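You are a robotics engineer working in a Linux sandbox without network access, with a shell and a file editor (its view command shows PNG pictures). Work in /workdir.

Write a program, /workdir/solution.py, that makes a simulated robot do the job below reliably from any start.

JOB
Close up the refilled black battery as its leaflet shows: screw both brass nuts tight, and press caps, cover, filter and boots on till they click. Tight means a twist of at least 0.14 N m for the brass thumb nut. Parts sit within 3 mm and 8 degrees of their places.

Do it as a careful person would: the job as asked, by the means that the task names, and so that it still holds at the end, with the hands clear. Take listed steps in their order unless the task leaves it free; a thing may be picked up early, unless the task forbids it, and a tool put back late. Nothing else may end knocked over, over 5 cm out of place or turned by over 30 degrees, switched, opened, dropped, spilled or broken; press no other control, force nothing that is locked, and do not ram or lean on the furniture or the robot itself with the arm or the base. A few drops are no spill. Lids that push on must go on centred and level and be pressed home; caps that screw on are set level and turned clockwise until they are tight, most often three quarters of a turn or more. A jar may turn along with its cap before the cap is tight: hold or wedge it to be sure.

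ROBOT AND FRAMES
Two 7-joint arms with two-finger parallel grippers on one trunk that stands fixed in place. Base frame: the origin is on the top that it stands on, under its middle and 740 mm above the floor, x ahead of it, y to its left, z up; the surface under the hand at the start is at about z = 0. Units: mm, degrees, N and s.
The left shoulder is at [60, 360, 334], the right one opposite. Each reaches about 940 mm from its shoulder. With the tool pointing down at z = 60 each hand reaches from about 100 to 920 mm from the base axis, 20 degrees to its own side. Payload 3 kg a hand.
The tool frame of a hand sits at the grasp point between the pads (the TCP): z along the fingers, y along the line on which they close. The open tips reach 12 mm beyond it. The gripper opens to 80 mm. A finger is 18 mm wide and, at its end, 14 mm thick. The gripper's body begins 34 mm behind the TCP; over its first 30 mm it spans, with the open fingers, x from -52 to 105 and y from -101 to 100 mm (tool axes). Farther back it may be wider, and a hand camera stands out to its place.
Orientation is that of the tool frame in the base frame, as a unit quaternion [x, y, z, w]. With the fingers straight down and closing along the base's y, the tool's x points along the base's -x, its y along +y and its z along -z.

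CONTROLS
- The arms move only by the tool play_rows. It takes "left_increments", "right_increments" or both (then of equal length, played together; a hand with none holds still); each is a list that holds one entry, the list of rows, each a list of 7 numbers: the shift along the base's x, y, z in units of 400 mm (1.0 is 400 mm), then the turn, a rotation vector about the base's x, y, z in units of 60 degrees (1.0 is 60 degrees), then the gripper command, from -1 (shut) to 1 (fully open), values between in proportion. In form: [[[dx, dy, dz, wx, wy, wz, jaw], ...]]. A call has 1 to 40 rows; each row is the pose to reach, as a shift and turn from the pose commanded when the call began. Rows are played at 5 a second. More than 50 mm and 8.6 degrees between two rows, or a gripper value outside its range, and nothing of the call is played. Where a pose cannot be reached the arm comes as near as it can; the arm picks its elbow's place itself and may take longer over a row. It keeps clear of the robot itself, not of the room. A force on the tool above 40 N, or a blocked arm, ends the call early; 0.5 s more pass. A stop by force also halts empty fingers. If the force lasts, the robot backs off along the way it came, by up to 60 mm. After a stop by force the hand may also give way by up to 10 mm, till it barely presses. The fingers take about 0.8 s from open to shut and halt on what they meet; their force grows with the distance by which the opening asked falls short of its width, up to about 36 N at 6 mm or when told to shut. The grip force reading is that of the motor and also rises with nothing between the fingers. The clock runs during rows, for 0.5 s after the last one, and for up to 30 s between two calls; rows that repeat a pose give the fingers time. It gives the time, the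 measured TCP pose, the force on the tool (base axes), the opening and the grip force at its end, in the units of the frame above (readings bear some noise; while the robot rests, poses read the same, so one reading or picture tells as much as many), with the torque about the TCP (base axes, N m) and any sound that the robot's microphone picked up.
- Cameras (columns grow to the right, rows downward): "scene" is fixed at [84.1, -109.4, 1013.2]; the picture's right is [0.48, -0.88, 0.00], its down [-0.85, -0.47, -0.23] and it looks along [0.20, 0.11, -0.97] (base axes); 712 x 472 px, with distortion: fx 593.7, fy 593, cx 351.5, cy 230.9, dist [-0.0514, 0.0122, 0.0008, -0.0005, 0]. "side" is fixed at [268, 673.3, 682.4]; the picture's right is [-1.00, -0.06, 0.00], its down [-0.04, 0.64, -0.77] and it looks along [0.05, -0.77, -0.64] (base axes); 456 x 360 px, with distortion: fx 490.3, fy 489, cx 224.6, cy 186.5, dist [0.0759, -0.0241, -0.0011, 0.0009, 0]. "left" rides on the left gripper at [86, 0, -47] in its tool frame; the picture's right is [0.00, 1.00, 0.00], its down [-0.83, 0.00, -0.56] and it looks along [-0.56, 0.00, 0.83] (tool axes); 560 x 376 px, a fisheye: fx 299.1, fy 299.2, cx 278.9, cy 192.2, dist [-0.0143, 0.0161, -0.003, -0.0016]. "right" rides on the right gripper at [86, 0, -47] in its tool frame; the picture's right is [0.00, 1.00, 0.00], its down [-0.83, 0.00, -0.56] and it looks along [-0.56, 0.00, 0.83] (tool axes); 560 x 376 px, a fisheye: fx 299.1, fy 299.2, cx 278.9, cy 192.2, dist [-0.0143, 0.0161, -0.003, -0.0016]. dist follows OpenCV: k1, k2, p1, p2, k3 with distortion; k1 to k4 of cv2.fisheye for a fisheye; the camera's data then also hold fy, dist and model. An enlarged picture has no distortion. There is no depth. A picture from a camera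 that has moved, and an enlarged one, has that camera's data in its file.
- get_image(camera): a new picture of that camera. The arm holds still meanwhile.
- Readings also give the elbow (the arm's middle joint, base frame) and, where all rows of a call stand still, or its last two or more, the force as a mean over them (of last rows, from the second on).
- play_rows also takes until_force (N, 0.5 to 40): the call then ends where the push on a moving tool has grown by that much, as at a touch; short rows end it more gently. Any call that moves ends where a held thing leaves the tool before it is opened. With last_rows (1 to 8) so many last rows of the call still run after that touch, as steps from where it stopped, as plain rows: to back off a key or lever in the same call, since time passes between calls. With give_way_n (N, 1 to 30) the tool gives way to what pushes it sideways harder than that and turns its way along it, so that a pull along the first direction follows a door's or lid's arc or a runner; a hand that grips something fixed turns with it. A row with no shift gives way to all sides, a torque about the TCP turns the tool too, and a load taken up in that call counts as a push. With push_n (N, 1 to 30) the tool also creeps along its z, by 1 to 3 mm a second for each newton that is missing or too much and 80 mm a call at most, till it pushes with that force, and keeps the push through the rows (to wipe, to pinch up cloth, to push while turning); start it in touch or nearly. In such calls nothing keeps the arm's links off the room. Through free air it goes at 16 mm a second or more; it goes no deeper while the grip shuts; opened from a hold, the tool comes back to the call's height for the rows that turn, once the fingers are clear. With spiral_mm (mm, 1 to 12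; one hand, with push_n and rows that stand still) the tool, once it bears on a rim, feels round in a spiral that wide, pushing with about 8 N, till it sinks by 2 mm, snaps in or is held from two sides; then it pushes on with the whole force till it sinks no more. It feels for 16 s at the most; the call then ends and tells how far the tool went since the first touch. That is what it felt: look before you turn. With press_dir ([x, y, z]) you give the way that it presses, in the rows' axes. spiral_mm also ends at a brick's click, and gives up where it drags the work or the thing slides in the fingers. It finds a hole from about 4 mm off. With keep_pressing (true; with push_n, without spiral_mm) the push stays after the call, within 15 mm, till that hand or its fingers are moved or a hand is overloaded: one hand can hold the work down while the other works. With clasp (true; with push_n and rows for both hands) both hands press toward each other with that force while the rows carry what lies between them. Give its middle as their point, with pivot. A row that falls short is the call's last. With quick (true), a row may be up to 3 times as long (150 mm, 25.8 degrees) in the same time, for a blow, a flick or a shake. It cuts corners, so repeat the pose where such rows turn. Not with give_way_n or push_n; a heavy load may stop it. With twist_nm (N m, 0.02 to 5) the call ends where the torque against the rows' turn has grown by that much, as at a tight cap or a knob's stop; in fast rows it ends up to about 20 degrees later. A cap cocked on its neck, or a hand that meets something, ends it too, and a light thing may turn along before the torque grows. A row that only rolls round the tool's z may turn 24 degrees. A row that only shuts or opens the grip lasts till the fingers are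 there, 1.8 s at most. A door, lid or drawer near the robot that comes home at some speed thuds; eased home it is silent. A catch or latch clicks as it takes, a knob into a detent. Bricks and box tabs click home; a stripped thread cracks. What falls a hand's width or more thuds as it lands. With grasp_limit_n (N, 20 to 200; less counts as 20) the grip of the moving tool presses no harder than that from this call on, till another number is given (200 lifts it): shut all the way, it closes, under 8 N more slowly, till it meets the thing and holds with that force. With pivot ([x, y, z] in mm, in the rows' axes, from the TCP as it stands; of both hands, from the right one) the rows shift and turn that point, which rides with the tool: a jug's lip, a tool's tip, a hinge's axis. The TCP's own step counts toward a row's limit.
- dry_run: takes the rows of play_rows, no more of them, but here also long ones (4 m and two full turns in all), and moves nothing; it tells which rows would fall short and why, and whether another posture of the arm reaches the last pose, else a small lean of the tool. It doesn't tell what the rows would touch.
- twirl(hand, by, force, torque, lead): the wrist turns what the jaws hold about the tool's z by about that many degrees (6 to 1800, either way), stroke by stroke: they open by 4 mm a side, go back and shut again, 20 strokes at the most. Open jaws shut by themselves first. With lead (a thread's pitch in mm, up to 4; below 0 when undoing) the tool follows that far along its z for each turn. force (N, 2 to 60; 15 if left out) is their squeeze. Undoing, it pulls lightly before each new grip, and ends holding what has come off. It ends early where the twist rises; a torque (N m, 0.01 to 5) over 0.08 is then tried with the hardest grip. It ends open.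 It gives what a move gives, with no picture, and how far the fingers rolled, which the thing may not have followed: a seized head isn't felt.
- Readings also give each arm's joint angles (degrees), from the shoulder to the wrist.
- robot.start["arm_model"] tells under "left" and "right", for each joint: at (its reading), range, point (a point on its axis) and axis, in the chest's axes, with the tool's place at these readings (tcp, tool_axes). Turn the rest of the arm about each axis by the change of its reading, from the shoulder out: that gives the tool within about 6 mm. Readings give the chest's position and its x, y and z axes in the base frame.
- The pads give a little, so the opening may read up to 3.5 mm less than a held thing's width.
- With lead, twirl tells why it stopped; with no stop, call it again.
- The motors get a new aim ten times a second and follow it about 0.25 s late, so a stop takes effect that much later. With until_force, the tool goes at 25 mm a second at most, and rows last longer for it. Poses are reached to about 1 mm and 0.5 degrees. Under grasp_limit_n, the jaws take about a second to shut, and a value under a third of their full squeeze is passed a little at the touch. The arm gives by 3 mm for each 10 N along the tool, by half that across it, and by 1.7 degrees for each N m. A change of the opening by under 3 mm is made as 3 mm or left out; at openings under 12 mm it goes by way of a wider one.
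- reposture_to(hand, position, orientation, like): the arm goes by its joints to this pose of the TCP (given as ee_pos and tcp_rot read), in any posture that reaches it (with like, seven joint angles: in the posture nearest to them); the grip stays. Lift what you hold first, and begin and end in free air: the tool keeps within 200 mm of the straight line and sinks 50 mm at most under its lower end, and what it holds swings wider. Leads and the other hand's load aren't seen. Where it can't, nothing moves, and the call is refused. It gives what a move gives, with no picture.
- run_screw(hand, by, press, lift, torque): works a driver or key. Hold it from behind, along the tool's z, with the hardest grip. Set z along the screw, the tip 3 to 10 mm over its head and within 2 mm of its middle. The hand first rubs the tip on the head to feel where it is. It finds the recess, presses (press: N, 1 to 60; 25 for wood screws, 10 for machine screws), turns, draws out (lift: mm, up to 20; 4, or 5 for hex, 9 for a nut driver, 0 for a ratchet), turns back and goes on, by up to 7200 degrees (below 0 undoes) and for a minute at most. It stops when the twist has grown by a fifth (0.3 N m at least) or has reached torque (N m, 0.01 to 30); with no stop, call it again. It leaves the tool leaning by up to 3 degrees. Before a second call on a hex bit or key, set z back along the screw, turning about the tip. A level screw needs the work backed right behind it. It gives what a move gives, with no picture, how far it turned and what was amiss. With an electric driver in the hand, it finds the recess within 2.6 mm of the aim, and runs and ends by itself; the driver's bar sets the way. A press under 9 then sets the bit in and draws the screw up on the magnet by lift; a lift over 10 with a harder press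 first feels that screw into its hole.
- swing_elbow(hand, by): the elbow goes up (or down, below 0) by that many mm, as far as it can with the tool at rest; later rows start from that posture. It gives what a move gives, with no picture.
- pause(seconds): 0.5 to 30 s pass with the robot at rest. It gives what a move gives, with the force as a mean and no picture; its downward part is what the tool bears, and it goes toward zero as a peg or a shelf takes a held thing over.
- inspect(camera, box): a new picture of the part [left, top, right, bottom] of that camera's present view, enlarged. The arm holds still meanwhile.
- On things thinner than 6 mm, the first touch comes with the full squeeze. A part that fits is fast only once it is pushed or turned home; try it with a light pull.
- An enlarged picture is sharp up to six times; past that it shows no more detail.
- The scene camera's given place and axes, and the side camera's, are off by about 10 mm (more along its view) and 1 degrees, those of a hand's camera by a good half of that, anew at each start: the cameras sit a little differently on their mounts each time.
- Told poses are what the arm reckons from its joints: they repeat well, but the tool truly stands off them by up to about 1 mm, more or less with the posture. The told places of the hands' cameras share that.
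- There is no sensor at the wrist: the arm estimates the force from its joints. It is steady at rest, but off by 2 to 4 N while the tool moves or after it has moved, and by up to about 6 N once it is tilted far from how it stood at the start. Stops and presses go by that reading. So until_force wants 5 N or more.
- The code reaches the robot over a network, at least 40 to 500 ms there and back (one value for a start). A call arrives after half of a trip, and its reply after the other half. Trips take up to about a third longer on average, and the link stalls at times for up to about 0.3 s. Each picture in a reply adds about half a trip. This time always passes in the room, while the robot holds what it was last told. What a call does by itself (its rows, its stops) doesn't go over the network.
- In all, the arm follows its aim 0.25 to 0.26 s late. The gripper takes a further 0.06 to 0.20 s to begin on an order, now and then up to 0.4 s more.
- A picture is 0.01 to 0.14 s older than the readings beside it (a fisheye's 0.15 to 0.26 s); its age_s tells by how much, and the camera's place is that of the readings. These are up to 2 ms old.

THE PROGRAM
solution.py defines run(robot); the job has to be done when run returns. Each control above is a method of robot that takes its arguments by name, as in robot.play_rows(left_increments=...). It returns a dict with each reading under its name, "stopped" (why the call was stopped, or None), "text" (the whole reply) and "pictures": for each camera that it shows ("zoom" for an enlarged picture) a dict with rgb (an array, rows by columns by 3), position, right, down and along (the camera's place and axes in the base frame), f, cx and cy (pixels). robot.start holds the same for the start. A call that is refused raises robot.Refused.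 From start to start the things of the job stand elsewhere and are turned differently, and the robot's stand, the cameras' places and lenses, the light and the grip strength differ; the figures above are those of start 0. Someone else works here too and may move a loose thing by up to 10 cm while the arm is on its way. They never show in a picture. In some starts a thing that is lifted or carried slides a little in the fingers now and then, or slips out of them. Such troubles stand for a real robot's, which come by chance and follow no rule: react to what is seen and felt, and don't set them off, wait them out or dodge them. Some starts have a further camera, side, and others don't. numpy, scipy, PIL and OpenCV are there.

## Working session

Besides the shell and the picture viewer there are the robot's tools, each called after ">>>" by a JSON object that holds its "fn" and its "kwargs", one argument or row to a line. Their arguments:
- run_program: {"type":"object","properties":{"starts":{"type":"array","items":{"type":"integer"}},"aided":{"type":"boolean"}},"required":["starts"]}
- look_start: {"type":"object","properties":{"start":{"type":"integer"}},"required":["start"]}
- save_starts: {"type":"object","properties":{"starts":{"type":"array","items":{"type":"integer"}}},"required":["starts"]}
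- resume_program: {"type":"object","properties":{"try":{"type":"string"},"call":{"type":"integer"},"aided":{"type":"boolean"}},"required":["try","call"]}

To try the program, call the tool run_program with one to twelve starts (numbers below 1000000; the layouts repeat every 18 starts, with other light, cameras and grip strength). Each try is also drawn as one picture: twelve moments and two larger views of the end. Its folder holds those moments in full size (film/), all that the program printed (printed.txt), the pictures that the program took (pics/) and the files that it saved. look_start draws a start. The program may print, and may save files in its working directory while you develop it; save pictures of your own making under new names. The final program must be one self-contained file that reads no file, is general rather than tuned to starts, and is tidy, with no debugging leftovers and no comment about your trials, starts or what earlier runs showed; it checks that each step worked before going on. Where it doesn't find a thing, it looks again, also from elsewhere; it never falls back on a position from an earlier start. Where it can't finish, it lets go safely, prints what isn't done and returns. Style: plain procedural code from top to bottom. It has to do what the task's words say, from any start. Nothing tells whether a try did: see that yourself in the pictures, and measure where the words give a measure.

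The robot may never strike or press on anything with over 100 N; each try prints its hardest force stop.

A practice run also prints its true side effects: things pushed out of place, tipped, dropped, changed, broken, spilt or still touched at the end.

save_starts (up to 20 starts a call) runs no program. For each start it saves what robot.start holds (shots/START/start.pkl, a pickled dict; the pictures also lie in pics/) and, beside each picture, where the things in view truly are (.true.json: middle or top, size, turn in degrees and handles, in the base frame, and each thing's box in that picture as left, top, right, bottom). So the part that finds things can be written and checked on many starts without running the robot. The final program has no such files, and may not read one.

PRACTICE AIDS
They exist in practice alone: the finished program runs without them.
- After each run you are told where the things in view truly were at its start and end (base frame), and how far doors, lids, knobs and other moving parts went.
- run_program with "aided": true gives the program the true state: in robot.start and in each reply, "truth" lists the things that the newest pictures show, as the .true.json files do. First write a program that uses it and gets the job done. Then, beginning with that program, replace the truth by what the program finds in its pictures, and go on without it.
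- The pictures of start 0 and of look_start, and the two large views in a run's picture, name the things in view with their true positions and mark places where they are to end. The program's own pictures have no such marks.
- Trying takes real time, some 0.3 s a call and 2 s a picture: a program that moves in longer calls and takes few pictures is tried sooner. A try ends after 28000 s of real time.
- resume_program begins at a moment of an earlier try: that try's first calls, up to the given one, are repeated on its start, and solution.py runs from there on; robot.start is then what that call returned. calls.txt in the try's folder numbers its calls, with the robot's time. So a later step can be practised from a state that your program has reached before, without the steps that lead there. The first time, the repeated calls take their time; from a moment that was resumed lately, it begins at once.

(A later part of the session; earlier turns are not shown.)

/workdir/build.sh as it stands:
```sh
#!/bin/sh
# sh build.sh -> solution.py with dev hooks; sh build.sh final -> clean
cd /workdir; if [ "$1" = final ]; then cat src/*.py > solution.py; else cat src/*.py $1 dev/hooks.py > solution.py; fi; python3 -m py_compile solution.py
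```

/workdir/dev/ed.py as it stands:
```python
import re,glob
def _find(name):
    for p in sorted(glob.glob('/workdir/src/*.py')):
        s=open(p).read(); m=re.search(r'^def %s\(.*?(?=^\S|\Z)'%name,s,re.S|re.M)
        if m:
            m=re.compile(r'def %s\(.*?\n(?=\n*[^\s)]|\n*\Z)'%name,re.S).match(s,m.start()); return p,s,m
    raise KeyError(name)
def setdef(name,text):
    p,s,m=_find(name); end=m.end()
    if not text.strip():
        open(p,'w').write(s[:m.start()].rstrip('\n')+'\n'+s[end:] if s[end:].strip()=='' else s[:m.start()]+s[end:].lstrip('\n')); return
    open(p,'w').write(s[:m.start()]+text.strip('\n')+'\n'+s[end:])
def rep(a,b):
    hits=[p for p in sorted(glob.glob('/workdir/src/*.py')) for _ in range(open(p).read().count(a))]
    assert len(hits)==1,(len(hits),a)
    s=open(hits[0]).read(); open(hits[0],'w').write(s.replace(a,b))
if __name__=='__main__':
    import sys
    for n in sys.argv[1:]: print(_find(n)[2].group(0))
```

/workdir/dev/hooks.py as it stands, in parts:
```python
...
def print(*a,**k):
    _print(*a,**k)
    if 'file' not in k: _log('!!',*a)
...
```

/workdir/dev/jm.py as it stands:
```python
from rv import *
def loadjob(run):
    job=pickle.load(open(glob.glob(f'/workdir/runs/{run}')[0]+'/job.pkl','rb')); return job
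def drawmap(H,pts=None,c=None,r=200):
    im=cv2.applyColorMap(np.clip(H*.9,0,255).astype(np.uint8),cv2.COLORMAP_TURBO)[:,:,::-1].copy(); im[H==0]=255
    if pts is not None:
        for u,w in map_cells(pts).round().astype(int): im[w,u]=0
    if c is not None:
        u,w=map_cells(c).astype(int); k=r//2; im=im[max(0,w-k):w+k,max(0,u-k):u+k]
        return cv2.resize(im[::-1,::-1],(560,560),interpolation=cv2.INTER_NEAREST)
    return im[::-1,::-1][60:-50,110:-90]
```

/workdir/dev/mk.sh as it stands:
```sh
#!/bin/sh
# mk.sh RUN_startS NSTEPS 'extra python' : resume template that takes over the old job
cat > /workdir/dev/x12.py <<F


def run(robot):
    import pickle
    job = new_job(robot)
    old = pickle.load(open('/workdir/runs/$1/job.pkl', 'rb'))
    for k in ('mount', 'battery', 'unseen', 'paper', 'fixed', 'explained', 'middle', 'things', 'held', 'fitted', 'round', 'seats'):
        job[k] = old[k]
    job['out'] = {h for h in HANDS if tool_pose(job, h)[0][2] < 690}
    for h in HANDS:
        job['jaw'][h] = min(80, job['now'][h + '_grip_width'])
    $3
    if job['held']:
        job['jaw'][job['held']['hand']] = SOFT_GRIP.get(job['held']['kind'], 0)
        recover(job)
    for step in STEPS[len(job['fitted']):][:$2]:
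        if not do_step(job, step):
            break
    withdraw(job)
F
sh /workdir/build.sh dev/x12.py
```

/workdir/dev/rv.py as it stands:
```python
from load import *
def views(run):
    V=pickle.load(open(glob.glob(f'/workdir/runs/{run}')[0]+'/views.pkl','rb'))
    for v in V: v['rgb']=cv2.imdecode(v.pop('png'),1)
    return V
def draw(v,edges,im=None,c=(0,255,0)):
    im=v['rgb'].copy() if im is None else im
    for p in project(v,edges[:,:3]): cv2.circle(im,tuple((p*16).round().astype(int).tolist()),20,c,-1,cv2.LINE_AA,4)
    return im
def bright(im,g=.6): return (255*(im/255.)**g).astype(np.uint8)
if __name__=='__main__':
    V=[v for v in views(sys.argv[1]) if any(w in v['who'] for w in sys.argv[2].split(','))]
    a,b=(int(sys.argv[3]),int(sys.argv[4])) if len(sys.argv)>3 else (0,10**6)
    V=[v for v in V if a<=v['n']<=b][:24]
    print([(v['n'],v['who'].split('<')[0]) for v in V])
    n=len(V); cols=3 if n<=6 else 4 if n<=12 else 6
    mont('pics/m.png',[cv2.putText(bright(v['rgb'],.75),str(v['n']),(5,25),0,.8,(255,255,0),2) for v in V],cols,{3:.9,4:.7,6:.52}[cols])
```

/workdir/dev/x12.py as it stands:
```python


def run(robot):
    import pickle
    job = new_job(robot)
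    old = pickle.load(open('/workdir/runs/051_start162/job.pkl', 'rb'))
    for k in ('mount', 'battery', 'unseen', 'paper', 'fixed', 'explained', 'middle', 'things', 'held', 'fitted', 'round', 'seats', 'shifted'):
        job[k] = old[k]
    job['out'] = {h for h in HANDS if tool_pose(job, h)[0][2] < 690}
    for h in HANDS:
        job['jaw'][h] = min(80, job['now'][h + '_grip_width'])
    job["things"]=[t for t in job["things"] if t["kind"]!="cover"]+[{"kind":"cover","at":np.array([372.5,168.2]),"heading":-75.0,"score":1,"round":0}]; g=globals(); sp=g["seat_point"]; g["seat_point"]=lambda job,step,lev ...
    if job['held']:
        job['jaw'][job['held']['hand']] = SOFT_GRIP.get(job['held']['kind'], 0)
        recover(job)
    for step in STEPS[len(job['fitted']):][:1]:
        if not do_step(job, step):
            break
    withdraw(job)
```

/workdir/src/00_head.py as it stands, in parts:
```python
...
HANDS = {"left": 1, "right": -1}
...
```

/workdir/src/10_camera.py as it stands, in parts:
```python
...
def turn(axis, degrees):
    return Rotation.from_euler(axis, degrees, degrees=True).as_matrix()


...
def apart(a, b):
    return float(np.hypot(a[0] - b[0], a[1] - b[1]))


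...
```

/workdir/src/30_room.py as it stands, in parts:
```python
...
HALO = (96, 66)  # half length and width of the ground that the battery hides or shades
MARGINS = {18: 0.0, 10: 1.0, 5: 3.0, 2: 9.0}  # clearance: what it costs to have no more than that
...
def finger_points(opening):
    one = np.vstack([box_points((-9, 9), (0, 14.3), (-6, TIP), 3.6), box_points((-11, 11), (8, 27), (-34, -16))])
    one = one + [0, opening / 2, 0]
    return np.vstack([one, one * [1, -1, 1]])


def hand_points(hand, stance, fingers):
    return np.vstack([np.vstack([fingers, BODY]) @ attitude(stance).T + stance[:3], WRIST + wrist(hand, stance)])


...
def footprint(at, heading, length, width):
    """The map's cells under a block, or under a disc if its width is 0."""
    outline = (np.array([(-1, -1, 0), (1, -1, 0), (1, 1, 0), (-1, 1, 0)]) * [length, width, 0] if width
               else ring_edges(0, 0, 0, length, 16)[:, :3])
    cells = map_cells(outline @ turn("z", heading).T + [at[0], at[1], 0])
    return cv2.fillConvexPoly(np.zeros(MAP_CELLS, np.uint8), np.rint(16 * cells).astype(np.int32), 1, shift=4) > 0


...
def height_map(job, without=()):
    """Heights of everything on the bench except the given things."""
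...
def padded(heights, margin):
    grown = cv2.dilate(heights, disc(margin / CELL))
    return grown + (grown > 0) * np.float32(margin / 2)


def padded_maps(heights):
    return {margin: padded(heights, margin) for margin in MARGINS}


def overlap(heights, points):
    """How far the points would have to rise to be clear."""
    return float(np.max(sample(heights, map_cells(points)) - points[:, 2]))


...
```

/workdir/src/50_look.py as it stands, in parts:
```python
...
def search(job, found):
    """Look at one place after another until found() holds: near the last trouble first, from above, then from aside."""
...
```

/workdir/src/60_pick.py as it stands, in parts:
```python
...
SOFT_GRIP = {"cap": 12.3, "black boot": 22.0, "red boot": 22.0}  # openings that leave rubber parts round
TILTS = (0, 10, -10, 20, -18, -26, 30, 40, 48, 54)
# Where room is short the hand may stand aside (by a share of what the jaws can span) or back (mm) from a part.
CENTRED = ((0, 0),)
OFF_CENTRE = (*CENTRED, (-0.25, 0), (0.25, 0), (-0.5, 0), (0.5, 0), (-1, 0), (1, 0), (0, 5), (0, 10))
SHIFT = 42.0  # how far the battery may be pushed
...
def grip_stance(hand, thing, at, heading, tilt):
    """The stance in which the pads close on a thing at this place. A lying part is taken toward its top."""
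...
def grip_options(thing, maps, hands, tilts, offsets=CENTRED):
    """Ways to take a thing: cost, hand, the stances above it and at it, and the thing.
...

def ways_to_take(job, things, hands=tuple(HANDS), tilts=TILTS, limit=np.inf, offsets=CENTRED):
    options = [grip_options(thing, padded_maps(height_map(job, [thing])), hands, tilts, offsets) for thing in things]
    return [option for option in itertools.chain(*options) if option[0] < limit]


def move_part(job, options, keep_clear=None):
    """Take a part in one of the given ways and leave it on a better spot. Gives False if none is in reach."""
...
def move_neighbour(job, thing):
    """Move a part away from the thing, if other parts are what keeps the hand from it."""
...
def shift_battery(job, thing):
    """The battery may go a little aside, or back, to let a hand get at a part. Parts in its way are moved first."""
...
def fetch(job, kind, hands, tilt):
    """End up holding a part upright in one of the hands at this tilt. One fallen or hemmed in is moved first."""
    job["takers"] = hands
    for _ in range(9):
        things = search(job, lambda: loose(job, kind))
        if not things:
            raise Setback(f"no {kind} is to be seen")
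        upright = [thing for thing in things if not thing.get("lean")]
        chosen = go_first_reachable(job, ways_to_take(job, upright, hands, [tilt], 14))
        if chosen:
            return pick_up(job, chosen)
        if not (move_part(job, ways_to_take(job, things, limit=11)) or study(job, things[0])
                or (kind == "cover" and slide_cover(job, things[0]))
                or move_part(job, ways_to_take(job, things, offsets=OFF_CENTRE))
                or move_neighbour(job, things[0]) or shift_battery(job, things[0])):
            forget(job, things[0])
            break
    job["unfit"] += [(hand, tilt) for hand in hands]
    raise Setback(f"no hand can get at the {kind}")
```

```bash
cd /workdir/dev; cat > v10.py <<'E'
from jm import *
job=loadjob('054_start173')
t={'kind':'nut','at':np.array([479.7,-86.5]),'lean':180,'heading':0}
job['explained']&=~footprint((490,-90),0,45,0)
job['things'].append(t)
H=height_map(job,[t]); maps=padded_maps(H)
for heading in (168,174,180,186,0):
    for tilt in ((20,30,40) if heading else (-26,-18,-10,0)):
        out=[]
        for back in ((0,5,10) if heading else (0,-5,-10)):
          st=grip_stance('left',t,t['at']+turn('z',heading)[:2,:2]@(back,0),heading,tilt)
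          f=finger_points(27); P=hand_points('left',st,f)
          out.append('f %5.1f/%5.1f b %5.1f'%(overlap(maps[2],P[:len(f)]),overlap(H,P[:len(f)]),overlap(maps[2],P[len(f):])))
        print(heading,tilt,' | '.join(out))
print(job['battery'])
E
python3 v10.py
```

```text
168 20 f  18.5/ 16.2 b  44.9 | f   9.2/  8.2 b  36.9 | f  -1.6/ -1.6 b  28.9
168 30 f  22.5/ 13.5 b   4.4 | f   8.3/  5.5 b  -6.5 | f  -1.4/ -1.4 b  -1.8
168 40 f  20.1/ 11.1 b  25.6 | f   6.4/  3.1 b  33.5 | f  -1.3/ -1.3 b  34.4
174 20 f  17.2/  8.2 b  44.9 | f   9.2/  0.2 b  36.9 | f  -1.6/ -1.6 b  23.8
174 30 f  14.5/  7.3 b   1.5 | f   6.5/ -1.4 b  -1.9 | f  -1.4/ -1.4 b   8.5
174 40 f  12.1/  5.4 b  37.1 | f   4.1/ -1.3 b  37.1 | f  -1.3/ -1.3 b  46.2
180 20 f   9.2/  8.2 b  39.8 | f   1.2/ -1.6 b  28.9 | f  -1.6/ -1.6 b  20.9
180 30 f   6.5/  5.5 b   1.5 | f  -1.4/ -1.4 b   0.4 | f  -1.4/ -1.4 b  10.2
180 40 f   6.4/  3.1 b  39.2 | f  -1.3/ -1.3 b  40.0 | f  -1.3/ -1.3 b  48.4
186 20 f  17.2/  8.2 b  44.9 | f   9.2/  0.2 b  36.9 | f  -1.6/ -1.6 b  23.8
186 30 f  14.5/  7.3 b   1.5 | f   6.5/ -1.4 b   0.4 | f  -1.4/ -1.4 b  10.8
186 40 f  12.1/  5.4 b  40.0 | f   4.1/ -1.3 b  40.0 | f  -1.3/ -1.3 b  49.2
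0 -26 f   7.6/  6.6 b  95.8 | f  -0.4/ -1.5 b  98.4 | f  -1.5/ -1.5 b 101.0
0 -18 f   9.8/  8.8 b  77.4 | f   1.8/ -1.6 b  80.6 | f  -1.6/ -1.6 b  83.8
0 -10 f  12.1/  3.1 b  58.7 | f   4.1/ -1.8 b  62.5 | f  -1.8/ -1.8 b  66.2
0 0 f   7.1/  6.0 b  38.2 | f  -1.9/ -1.9 b  30.2 | f  -1.9/ -1.9 b  41.1
[290.93 -64.33   0.02 178.38]
```

```bash
cd /workdir; python3 - <<'E'
import sys; sys.path.insert(0,'/workdir/dev')
from ed import *
setdef('padded_maps','''def padded_maps(heights, waived=0):
    return {margin: padded(heights, margin - waived) for margin in MARGINS}
''')
setdef('ways_to_take','''def ways_to_take(job, things, hands=tuple(HANDS), tilts=TILTS, limit=np.inf, offsets=CENTRED, waived=0):
    """Grip options up to a limit of cost, with so much of the usual clearance waived."""
    options = [grip_options(thing, padded_maps(height_map(job, [thing]), waived), hands, tilts, offsets)
               for thing in things]
    return [option for option in itertools.chain(*options) if option[0] < limit]
''')
rep('''                or move_neighbour(job, things[0]) or shift_battery(job, things[0])):
''','''                or move_neighbour(job, things[0]) or shift_battery(job, things[0])
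                or move_part(job, ways_to_take(job, things[:1], tilts=FINE_TILTS, offsets=OFF_CENTRE, waived=2))):
''')
rep('''TILTS = (0, 10, -10, 20, -18, -26, 30, 40, 48, 54)
''','''TILTS, FINE_TILTS = (0, 10, -10, 20, -18, -26, 30, 40, 48, 54), range(-26, 55, 4)
''')
E
python3 dev/ed.py disc search study look_again look_down survey; cd dev; cat > v10.py <<'E'
from jm import *
import time
for run,t in (('054_start173',{'kind':'nut','at':np.array([479.7,-86.5]),'lean':180,'heading':0}),('054_start175',{'kind':'black boot','at':np.array([454.08,-82.17]),'lean':90,'heading':5.84})):
    job=loadjob(run); job['explained']&=~footprint(t['at']+[10,0],0,50,0); job['things'].append(t); t0=time.time()
    o=sorted(ways_to_take(job,[t],tilts=FINE_TILTS,offsets=OFF_CENTRE,waived=2),key=lambda o:o[0]); print(round(time.time()-t0),len(o),[(round(float(c),1),*s[1].round().astype(int)[[0,1,3,4]].tolist()) for c,h,s,_ in o[:8]])
E
python3 v10.py
```

```text
def disc(radius):
    return cv2.getStructuringElement(cv2.MORPH_ELLIPSE, (2 * round(radius) + 1,) * 2)

def search(job, found):
    """Look at one place after another until found() holds: near the last trouble first, from above, then from aside."""
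    job["round"] += 1
    start = job["middle"] if job["lost near"] is None else job["lost near"]
    places = sorted(lattice((110, 280, 440), (-480, -300, -100, 100, 300, 520)), key=lambda place: apart(place, start))
    looks = [(start, 0)] + 3 * [(start, 150)] + [(place, aside) for aside in (0, 150) for place in places]
    for count, (place, aside) in enumerate(looks):
        if found():
            break
        look_down(job, place, aside=aside * turn("z", 120 * count + 50 * job["round"])[:2, 0])
    return found()

def study(job, thing):
    """Look round a thing from all sides, to learn how much room there is. Gives False if that was done before."""
    if any(apart(place, thing["at"]) < 60 for place in job["studied"]):
        return False
    job["studied"].append(thing["at"])
    for aside in ((-210, 0), (-110, 0), (0, -130), (0, 0), (0, 130), (110, 0)):
        look_down(job, thing["at"], 400, aside=aside, mapping=True)
    return True

def look_again(job, place):
    job["round"] += 1
    look_down(job, place, 420)

def look_down(job, place, height=480.0, hands=tuple(HANDS), aside=(0, 0), mapping=False):
    """Look at a place on the bench, from straight above or from aside, and note what is there."""
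    options, below = [], np.add(place[:2], aside)
    for hand, swing, tilt in itertools.product(hands, (0, -40, 40, -80, 80), (34, 15, 50, 65)):
        stance = np.array([0, 0, 0, 0.6 * bearing(hand, below) + swing, tilt], float)
        stance[:3] = [*below, 0] - attitude(stance) @ (CAMERA + turn("y", -CAMERA_LEAN) @ (0, 0, height))
        stance[:3] = min(stance[0], 520), np.clip(stance[1], -560, 680), max(stance[2], UNSEEN + 50)
        options.append((strain(hand, stance) + abs(tilt - 34) / 6 + abs(swing) / 40, hand, [stance]))
    chosen = go_first_reachable(job, options, 8)
    if chosen:
        hand = chosen[1]
        if hand not in job["mount"]:
            calibrate(job, hand)
        if job["jaw"][hand] < 80 and not job["held"]:
            set_jaw(job, hand, 80)
        if hand in job["mount"]:
            view = look_at(job, hand, [*place[:2], 0], 0.4 * height)
            if mapping:
                carve(job, look(job, hand))
                carve(job, view)
            note_battery(job, view)
            note_things(job, hand, view)

def survey(job):
    """Look over the whole work place, each hand on its own side."""
    job["round"] += 1
    for hand in sorted(HANDS, key=lambda hand: hand not in job["out"]):
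        for x, y in ((280, 290), (440, 300), (440, 70), (270, 60), (115, -125)):
            look_down(job, (x, y * HANDS[hand]), hands=[hand], mapping=True)

9 24 [(20.3, 474, -86, -180, 26), (20.4, 474, -86, 180, 26), (20.8, 473, -87, -174, 30), (20.8, 473, -86, -180, 30), (20.9, 473, -86, -186, 30), (20.9, 473, -86, 174, 30), (20.9, 473, -86, 180, 30), (21.0, 473, -87, 186, 30)]
11 8 [(17.3, 453, -60, -179, 26), (17.4, 453, -60, 181, 26), (17.6, 454, -71, -184, 26), (17.6, 454, -71, 176, 26), (19.0, 455, -60, -184, 26), (19.0, 455, -60, 176, 26), (19.3, 455, -71, 171, 26), (19.3, 455, -71, -189, 26)]
```

```bash
cd /workdir && sh dev/mk.sh 054_start175 1 'job["explained"]&=~footprint((464,-82),0,50,0); job["fixed"]=None; job["pushed from"]=[np.array([301,-123,0,8.])]; job["lost near"]=np.array([400,-50.])'; grep -n "^860\|^ *860" runs/054_start175/calls.txt | cut -c1-100
```

```text
860:860 1585.5 s play_rows
```

>>> {"fn": "resume_program", "kwargs": {
  "try": "054_start175",
  "call": 860
}}

```text
start 175: the program ran to its end; ended at 1883 s after 140 calls; force stops 0; side effects: none; picture: runs/055_start175/film.png
truly, at the start (base frame, mm): refilled battery middle [301.0, -123.0, 58.0], turned 8.0 degrees; terminal spacer middle [233.0, 101.0, 5.0], turned 28.0 degrees; terminal spacer middle [193.0, -184.0, 5.0], turned -56.0 degrees; rubber valve cap middle [237.0, 141.0, 6.0], turned -43.0 degrees; rubber valve cap middle [407.0, 138.0, 6.0], turned 178.0 degrees; rubber valve cap middle [143.0, 68.0, 6.0], turned 12.0 degrees; rubber valve cap middle [397.0, 179.0, 6.0], turned 169.0 degrees; rubber valve cap middle [278.0, 236.0, 6.0], turned -15.0 degrees; rubber valve cap middle [43.0, 75.0, 6.0], turned -73.0 degrees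; long valve cover middle [385.0, 36.0, 7.0], turned -94.0 degrees; white vent filter middle [374.0, -254.0, 9.0], turned -80.0 degrees; brass thumb nut middle [424.0, -231.0, 6.0], turned 165.0 degrees; brass thumb nut middle [316.0, -246.0, 6.0], turned 141.0 degrees; red terminal boot middle [282.0, 36.0, 15.0], turned 128.0 degrees; black terminal boot middle [287.0, -39.0, 15.0], turned 81.0 degrees; plate pack middle [371.0, -316.0, 60.0], turned -90.0 degrees
truly, at the end (base frame, mm): refilled battery middle [294.0, -81.0, 58.0], turned 8.0 degrees; terminal spacer middle [350.0, -43.0, 98.0], turned 146.0 degrees; terminal spacer middle [229.0, -60.0, 98.0], turned -159.0 degrees; rubber valve cap middle [308.0, -98.0, 86.0], turned -70.0 degrees; rubber valve cap middle [262.0, -105.0, 86.0], turned 54.0 degrees; rubber valve cap middle [285.0, -101.0, 86.0], turned -48.0 degrees; rubber valve cap middle [238.0, -108.0, 86.0], turned 70.0 degrees; long valve cover middle [297.0, -100.0, 87.0], turned -172.0 degrees; white vent filter middle [290.0, -50.0, 95.0], turned -132.0 degrees; brass thumb nut middle [229.0, -60.0, 108.0], turned -48.0 degrees; brass thumb nut middle [350.0, -43.0, 108.0], turned -151.0 degrees; red terminal boot middle [282.0, 36.0, 15.0], turned 128.0 degrees; black terminal boot middle [350.0, -43.0, 105.0], turned -25.0 degrees
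```

```bash
cd /workdir && grep  "^!!\|chose (.*, [1-9][0-9]\.0, -\?[0-9.]*, -\?[0-9.]*\]\|sight \|TOUCH\|STEP\|cpu\|limit" runs/055_start175/trace.txt | cut -c1-150; sh dev/mk.sh 054_start175 1 'job["explained"]&=~footprint((464,-82),0,50,0); job["fixed"]=None; job["pushed from"]=[np.array([301,-323,0,8.])]; job["lost near"]=np.array([400,-50.])'
```

```text
  chose (17.4, 'right', [453.0, -60.0, 19.0, 181.0, 26.0], [15, 18, 19, 139, -88, 19, -66])
  sight black boot [453.8 -83.1] 0.84
  chose (-3.8, 'right', [397.0, 175.0, 19.0, 195.0, 26.0], [32, 40, 27, 112, -79, 32, -74])
  chose (-11.1, 'left', [407.0, 180.0, 19.0, -165.0, -26.0], [24, 12, -1, 143, 21, 48, -160])
  sight black boot [398.7 179.5] 0.93
  chose (5.1, 'left', [400.0, 231.0, 27.0, -120.0, 50.0], [50, 16, -12, 151, -69, 50, -18])
  chose (3.0, 'left', [402.0, 231.0, 26.0, -66.0, 0.0], [45, -4, -25, 162, -5, 22, -42])
  sight black boot [402.2 231.9] 0.95
  sight black boot [402.4 232.1] 0.91
119 1843.0 bring_in<set_on  l [350.1, -42.7, 138.8] F [-1.2, 1.1, 1.7] Tz 0.13 w 24.9 12.4  stopped in row 9 (left hand): TOUCH
129 1860.5 bring_in<set_on  l [351.1, -41.9, 117.5] F [0.3, 2.9, 0.3] Tz 0.2 w 24.9 12.2  stopped in row 11 (left hand): TOUCH
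132 1867.0 press<set_on  l [351.9, -41.6, 115.0] F [-0.4, 2.7, 0.9] Tz 0.18 w 24.4 35.1  heard: snap | stopped in row 7 (left hand): TOUCH
== STEP black boot True 1
cpu 60.428910625
```

>>> {"fn": "resume_program", "kwargs": {
  "try": "054_start175",
  "call": 860
}}

```text
start 175: the program ran to its end; ended at 2144 s after 270 calls; force stops 0; side effects: none; picture: runs/056_start175/film.png
truly, at the start (base frame, mm): refilled battery middle [301.0, -123.0, 58.0], turned 8.0 degrees; terminal spacer middle [233.0, 101.0, 5.0], turned 28.0 degrees; terminal spacer middle [193.0, -184.0, 5.0], turned -56.0 degrees; rubber valve cap middle [237.0, 141.0, 6.0], turned -43.0 degrees; rubber valve cap middle [407.0, 138.0, 6.0], turned 178.0 degrees; rubber valve cap middle [143.0, 68.0, 6.0], turned 12.0 degrees; rubber valve cap middle [397.0, 179.0, 6.0], turned 169.0 degrees; rubber valve cap middle [278.0, 236.0, 6.0], turned -15.0 degrees; rubber valve cap middle [43.0, 75.0, 6.0], turned -73.0 degrees; long valve cover middle [385.0, 36.0, 7.0], turned -94.0 degrees; white vent filter middle [374.0, -254.0, 9.0], turned -80.0 degrees; brass thumb nut middle [424.0, -231.0, 6.0], turned 165.0 degrees; brass thumb nut middle [316.0, -246.0, 6.0], turned 141.0 degrees; red terminal boot middle [282.0, 36.0, 15.0], turned 128.0 degrees; black terminal boot middle [287.0, -39.0, 15.0], turned 81.0 degrees; plate pack middle [371.0, -316.0, 60.0], turned -90.0 degrees
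truly, at the end (base frame, mm): refilled battery middle [294.0, -81.0, 58.0], turned 8.0 degrees; terminal spacer middle [350.0, -43.0, 98.0], turned 146.0 degrees; terminal spacer middle [229.0, -60.0, 98.0], turned -159.0 degrees; long valve cover middle [297.0, -100.0, 87.0], turned -172.0 degrees; white vent filter middle [290.0, -50.0, 95.0], turned -132.0 degrees; brass thumb nut middle [229.0, -60.0, 108.0], turned -48.0 degrees; brass thumb nut middle [350.0, -43.0, 108.0], turned -151.0 degrees; red terminal boot middle [282.0, 36.0, 15.0], turned 128.0 degrees; black terminal boot middle [350.0, -43.0, 105.0], turned 86.0 degrees
black boot: the black boot slipped out of the fingers
```

```bash
cd /workdir && grep  "^!!\|chose (.*, [1-9][0-9]\.0, -\?[0-9.]*, -\?[0-9.]*\]\|sight \|TOUCH\|STEP\|cpu\|limit" runs/056_start175/trace.txt | cut -c1-150
```

```text
  chose (17.4, 'right', [453.0, -60.0, 19.0, 182.0, 26.0], [14, 18, 19, 139, -90, 18, -65])
  sight black boot [453.6 -83.2] 0.86
  chose (-3.8, 'right', [398.0, 175.0, 18.0, 195.0, 26.0], [32, 41, 27, 112, -79, 32, -75])
  chose (-11.1, 'left', [407.0, 180.0, 19.0, -165.0, -26.0], [23, 12, -1, 143, 22, 48, -160])
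  sight black boot [399.1 178.7] 0.91
  chose (5.1, 'left', [400.0, 232.0, 27.0, -120.0, 50.0], [80, 21, -40, 152, -62, 41, -22])
  chose (0.0, 'right', [401.0, 231.0, 26.0, 108.0, 0.0], [39, 44, 24, 95, -23, 47, -34])
  sight black boot [401.  232.1] 0.93
  sight black boot [400.7 232.5] 0.95
!! black boot: the black boot slipped out of the fingers
  chose (7.9, 'right', [360.0, -0.0, 19.0, 72.0, 54.0], [38, 38, 21, 100, -22, 99, -3])
  sight black boot [358.1  -3.2] 0.56
  sight black boot [357.7  -3. ] 0.54
  chose (5.9, 'right', [321.0, 114.0, 19.0, 150.0, 54.0], [54, 41, 24, 113, -71, 76, -26])
  chose (-11.4, 'right', [324.0, 111.0, 19.0, 162.0, -26.0], [12, 34, 43, 124, 3, 39, -113])
  sight black boot [323.3 111.8] 0.93
  chose (-6.9, 'right', [230.0, 139.0, 19.0, 165.0, 50.0], [88, 33, -4, 121, -61, 56, -31])
  chose (-10.1, 'left', [239.0, 138.0, 19.0, -195.0, -26.0], [51, 0, -5, 161, 19, 43, -166])
  sight black boot [231.4 141. ] 0.77
  chose (6.5, 'left', [340.0, 156.0, 27.0, -120.0, 50.0], [77, 19, -22, 149, -51, 52, -20])
  chose (0.8, 'left', [341.0, 155.0, 26.0, -84.0, 0.0], [77, -1, -41, 165, -2, 15, -47])
  sight black boot [340.9 155.8] 0.84
  sight black boot [341.2 156.3] 0.89
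248 2101.6 bring_in<set_on  l [350.5, -42.5, 136.7] F [-2.5, 1.9, 1.1] Tz 0.09 w 25.3 13.8  stopped in row 8 (left hand): TOUCH
261 2123.8 press<set_on  l [351.8, -42.0, 115.2] F [-0.3, 3.0, 3.3] Tz 0.16 w 24.9 35.8  stopped in row 7 (left hand): TOUCH
262 2127.1 press<set_on  l [352.4, -41.0, 113.5] F [3.0, 3.6, -0.7] Tz 0.29 w 24.9 35.6  heard: snap | stopped in row 12 (left hand): TOUCH
== STEP black boot True 1
cpu 92.222590018
```

```bash
cd /workdir; cat > dev/u17.py <<'E'
import glob,re,sys,numpy as np,collections
rows=[]
for f in sorted(glob.glob('runs/0*/trace.txt')):
    if f[5:8] not in sys.argv[1:]: continue
    L=open(f).read().split('\n'); b=None; grip=None
    for i,l in enumerate(L):
        if l.startswith('  battery'):
            s=l.split(']')[1].split()
            if float(s[0])>.6: b=np.array(re.search(r'\[(.*)\]',l).group(1).split(),float)
        m=re.search(r'^\d+ ([\d.]+) (\S*) .*?([lr]) \[(.*?)\]',l)
        if m:
            p=np.array(m.group(4).split(','),float); t=float(m.group(1))
            if m.group(2).startswith('lower<pick'): grip=(p,t)
            if not m.group(2).startswith('grips_'): last=(p,t,m.group(2))
        if 'slipped out' in l and l.startswith('!!'):
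            a=np.radians(b[3]); R=np.array([[np.cos(a),np.sin(a)],[-np.sin(a),np.cos(a)]]); q=R@(last[0]-b[:3])[:2]
            over=abs(q[0])<75 and abs(q[1])<44
            rows.append((f[14:17].strip('/'),l.split(':')[0][3:],round(last[1]-grip[1]-1.5,1),int(last[0][2]),int(np.linalg.norm((last[0]-grip[0])[:2])),'OVER' if over else ''))
print(len(rows)); print('; '.join(' '.join(map(str,r)) for r in rows))
E
python3 dev/u17.py 035 037 042 049 050 051 054
```

```text
69
100 cap 2.0 54 0 ; 100 cap 2.1 54 0 ; 100 cap 5.3 50 16 ; 100 cap 2.1 54 0 ; 100 red boot 9.8 110 59 ; 105 filter 3.8 91 108 ; 107 cap 2.3 54 0 ; 76 cap 4.0 54 0 ; 76 red boot 2.6 66 0 ; 76 red boot 2.7 56 0 ; 106 cap 3.5 156 60 ; 109 red boot 2.2 66 0 ; 111 black boot 2.2 65 0 ; 114 cap 5.6 85 7 ; 114 cap 4.2 162 123 OVER; 114 cap 3.7 116 59 ; 114 cap 8.9 177 13 ; 126 cap 7.6 96 150 ; 126 nut 1.7 53 0 ; 126 black boot 1.7 67 0 ; 127 nut 5.0 159 55 ; 128 cap 3.8 105 94 ; 128 cap 3.9 54 0 ; 129 cap 13.9 75 232 ; 129 spacer 6.2 95 98 ; 132 black boot 2.8 66 0 ; 138 cap 4.9 56 0 ; 138 cap 14.0 48 120 ; 138 cap 5.3 53 0 ; 144 cap 4.1 54 0 ; 145 black boot 4.7 68 0 ; 145 red boot 5.2 65 0 ; 149 cap 5.4 55 0 ; 150 black boot 2.2 65 0 ; 139 cap 4.9 54 0 ; 144 cap 3.9 54 0 ; 144 cap 3.8 55 0 ; 154 cap 6.2 55 0 ; 154 cap 3.6 55 0 ; 155 cap 5.5 56 0 ; 156 cap 3.6 54 0 ; 156 cap 1.4 54 0 ; 158 cap 4.2 138 77 OVER; 158 black boot 2.3 66 0 ; 158 black boot 2.0 59 0 ; 159 cap 5.5 54 0 ; 159 nut 7.1 139 287 ; 160 cap 1.7 54 0 ; 160 nut 5.8 120 146 ; 160 red boot 1.9 66 0 ; 145 nut 4.2 127 110 ; 159 cap 6.3 156 303 OVER; 165 red boot 2.1 68 0 ; 166 cover 1.6 58 0 ; 169 cap 4.8 160 56 ; 169 cap 1.5 56 0 ; 173 nut 5.9 160 175 OVER; 173 nut 1.1 55 0 ; 173 nut 1.7 54 0 ; 175 cap 13.9 37 117 ; 175 cap 3.6 59 53 ; 175 black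 boot 6.4 146 58 ; 176 cap 3.1 75 25 ; 177 nut 32.6 164 316 ; 177 red boot 2.7 66 0 ; 180 filter 5.3 139 139 ; 180 filter 4.6 87 1 ; 180 nut 1.7 54 0 ; 181 nut 9.8 83 80 
```

```bash
cd /workdir/dev; cat > v10.py <<'E'
from jm import *
run,t=('054_start175',{'kind':'black boot','at':np.array([454.08,-82.17]),'lean':90,'heading':5.84})
job=loadjob(run); job['explained']&=~footprint(t['at']+[10,0],0,50,0); job['things'].append(t)
pose=job['battery']; fixtures=height_map({**job, "battery": None}, job["things"])
for quarter in (0,90,180,270):
    moved = pose + [*(SHIFT * turn("z", pose[3] + quarter)[:, 0]), 0]
    print(quarter, round(apart(moved,(301,-123))), len(ways_to_take({**job,'battery':moved},[t],offsets=OFF_CENTRE)), fixtures[footprint(moved, pose[3], *HALO)].any(), (fixtures[footprint(moved, pose[3], *HALO)]>0).sum())
E
python3 v10.py; grep -n "chose None\|push_batt\|dry" ../runs/055_start175/trace.txt | head -20 | cut -c1-100
```

```text
0 58 0 False 0
90 84 6 False 0
180 60 126 False 0
270 1 0 False 0
6:  chose None
7:  chose None
34:  chose None
35:  chose None
36:  chose None
64:  chose None
```

```bash
cd /workdir; sh build.sh; awk 'length>120' src/*.py; cp -r src dev/src_bak12
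```

```text
(no output)
```

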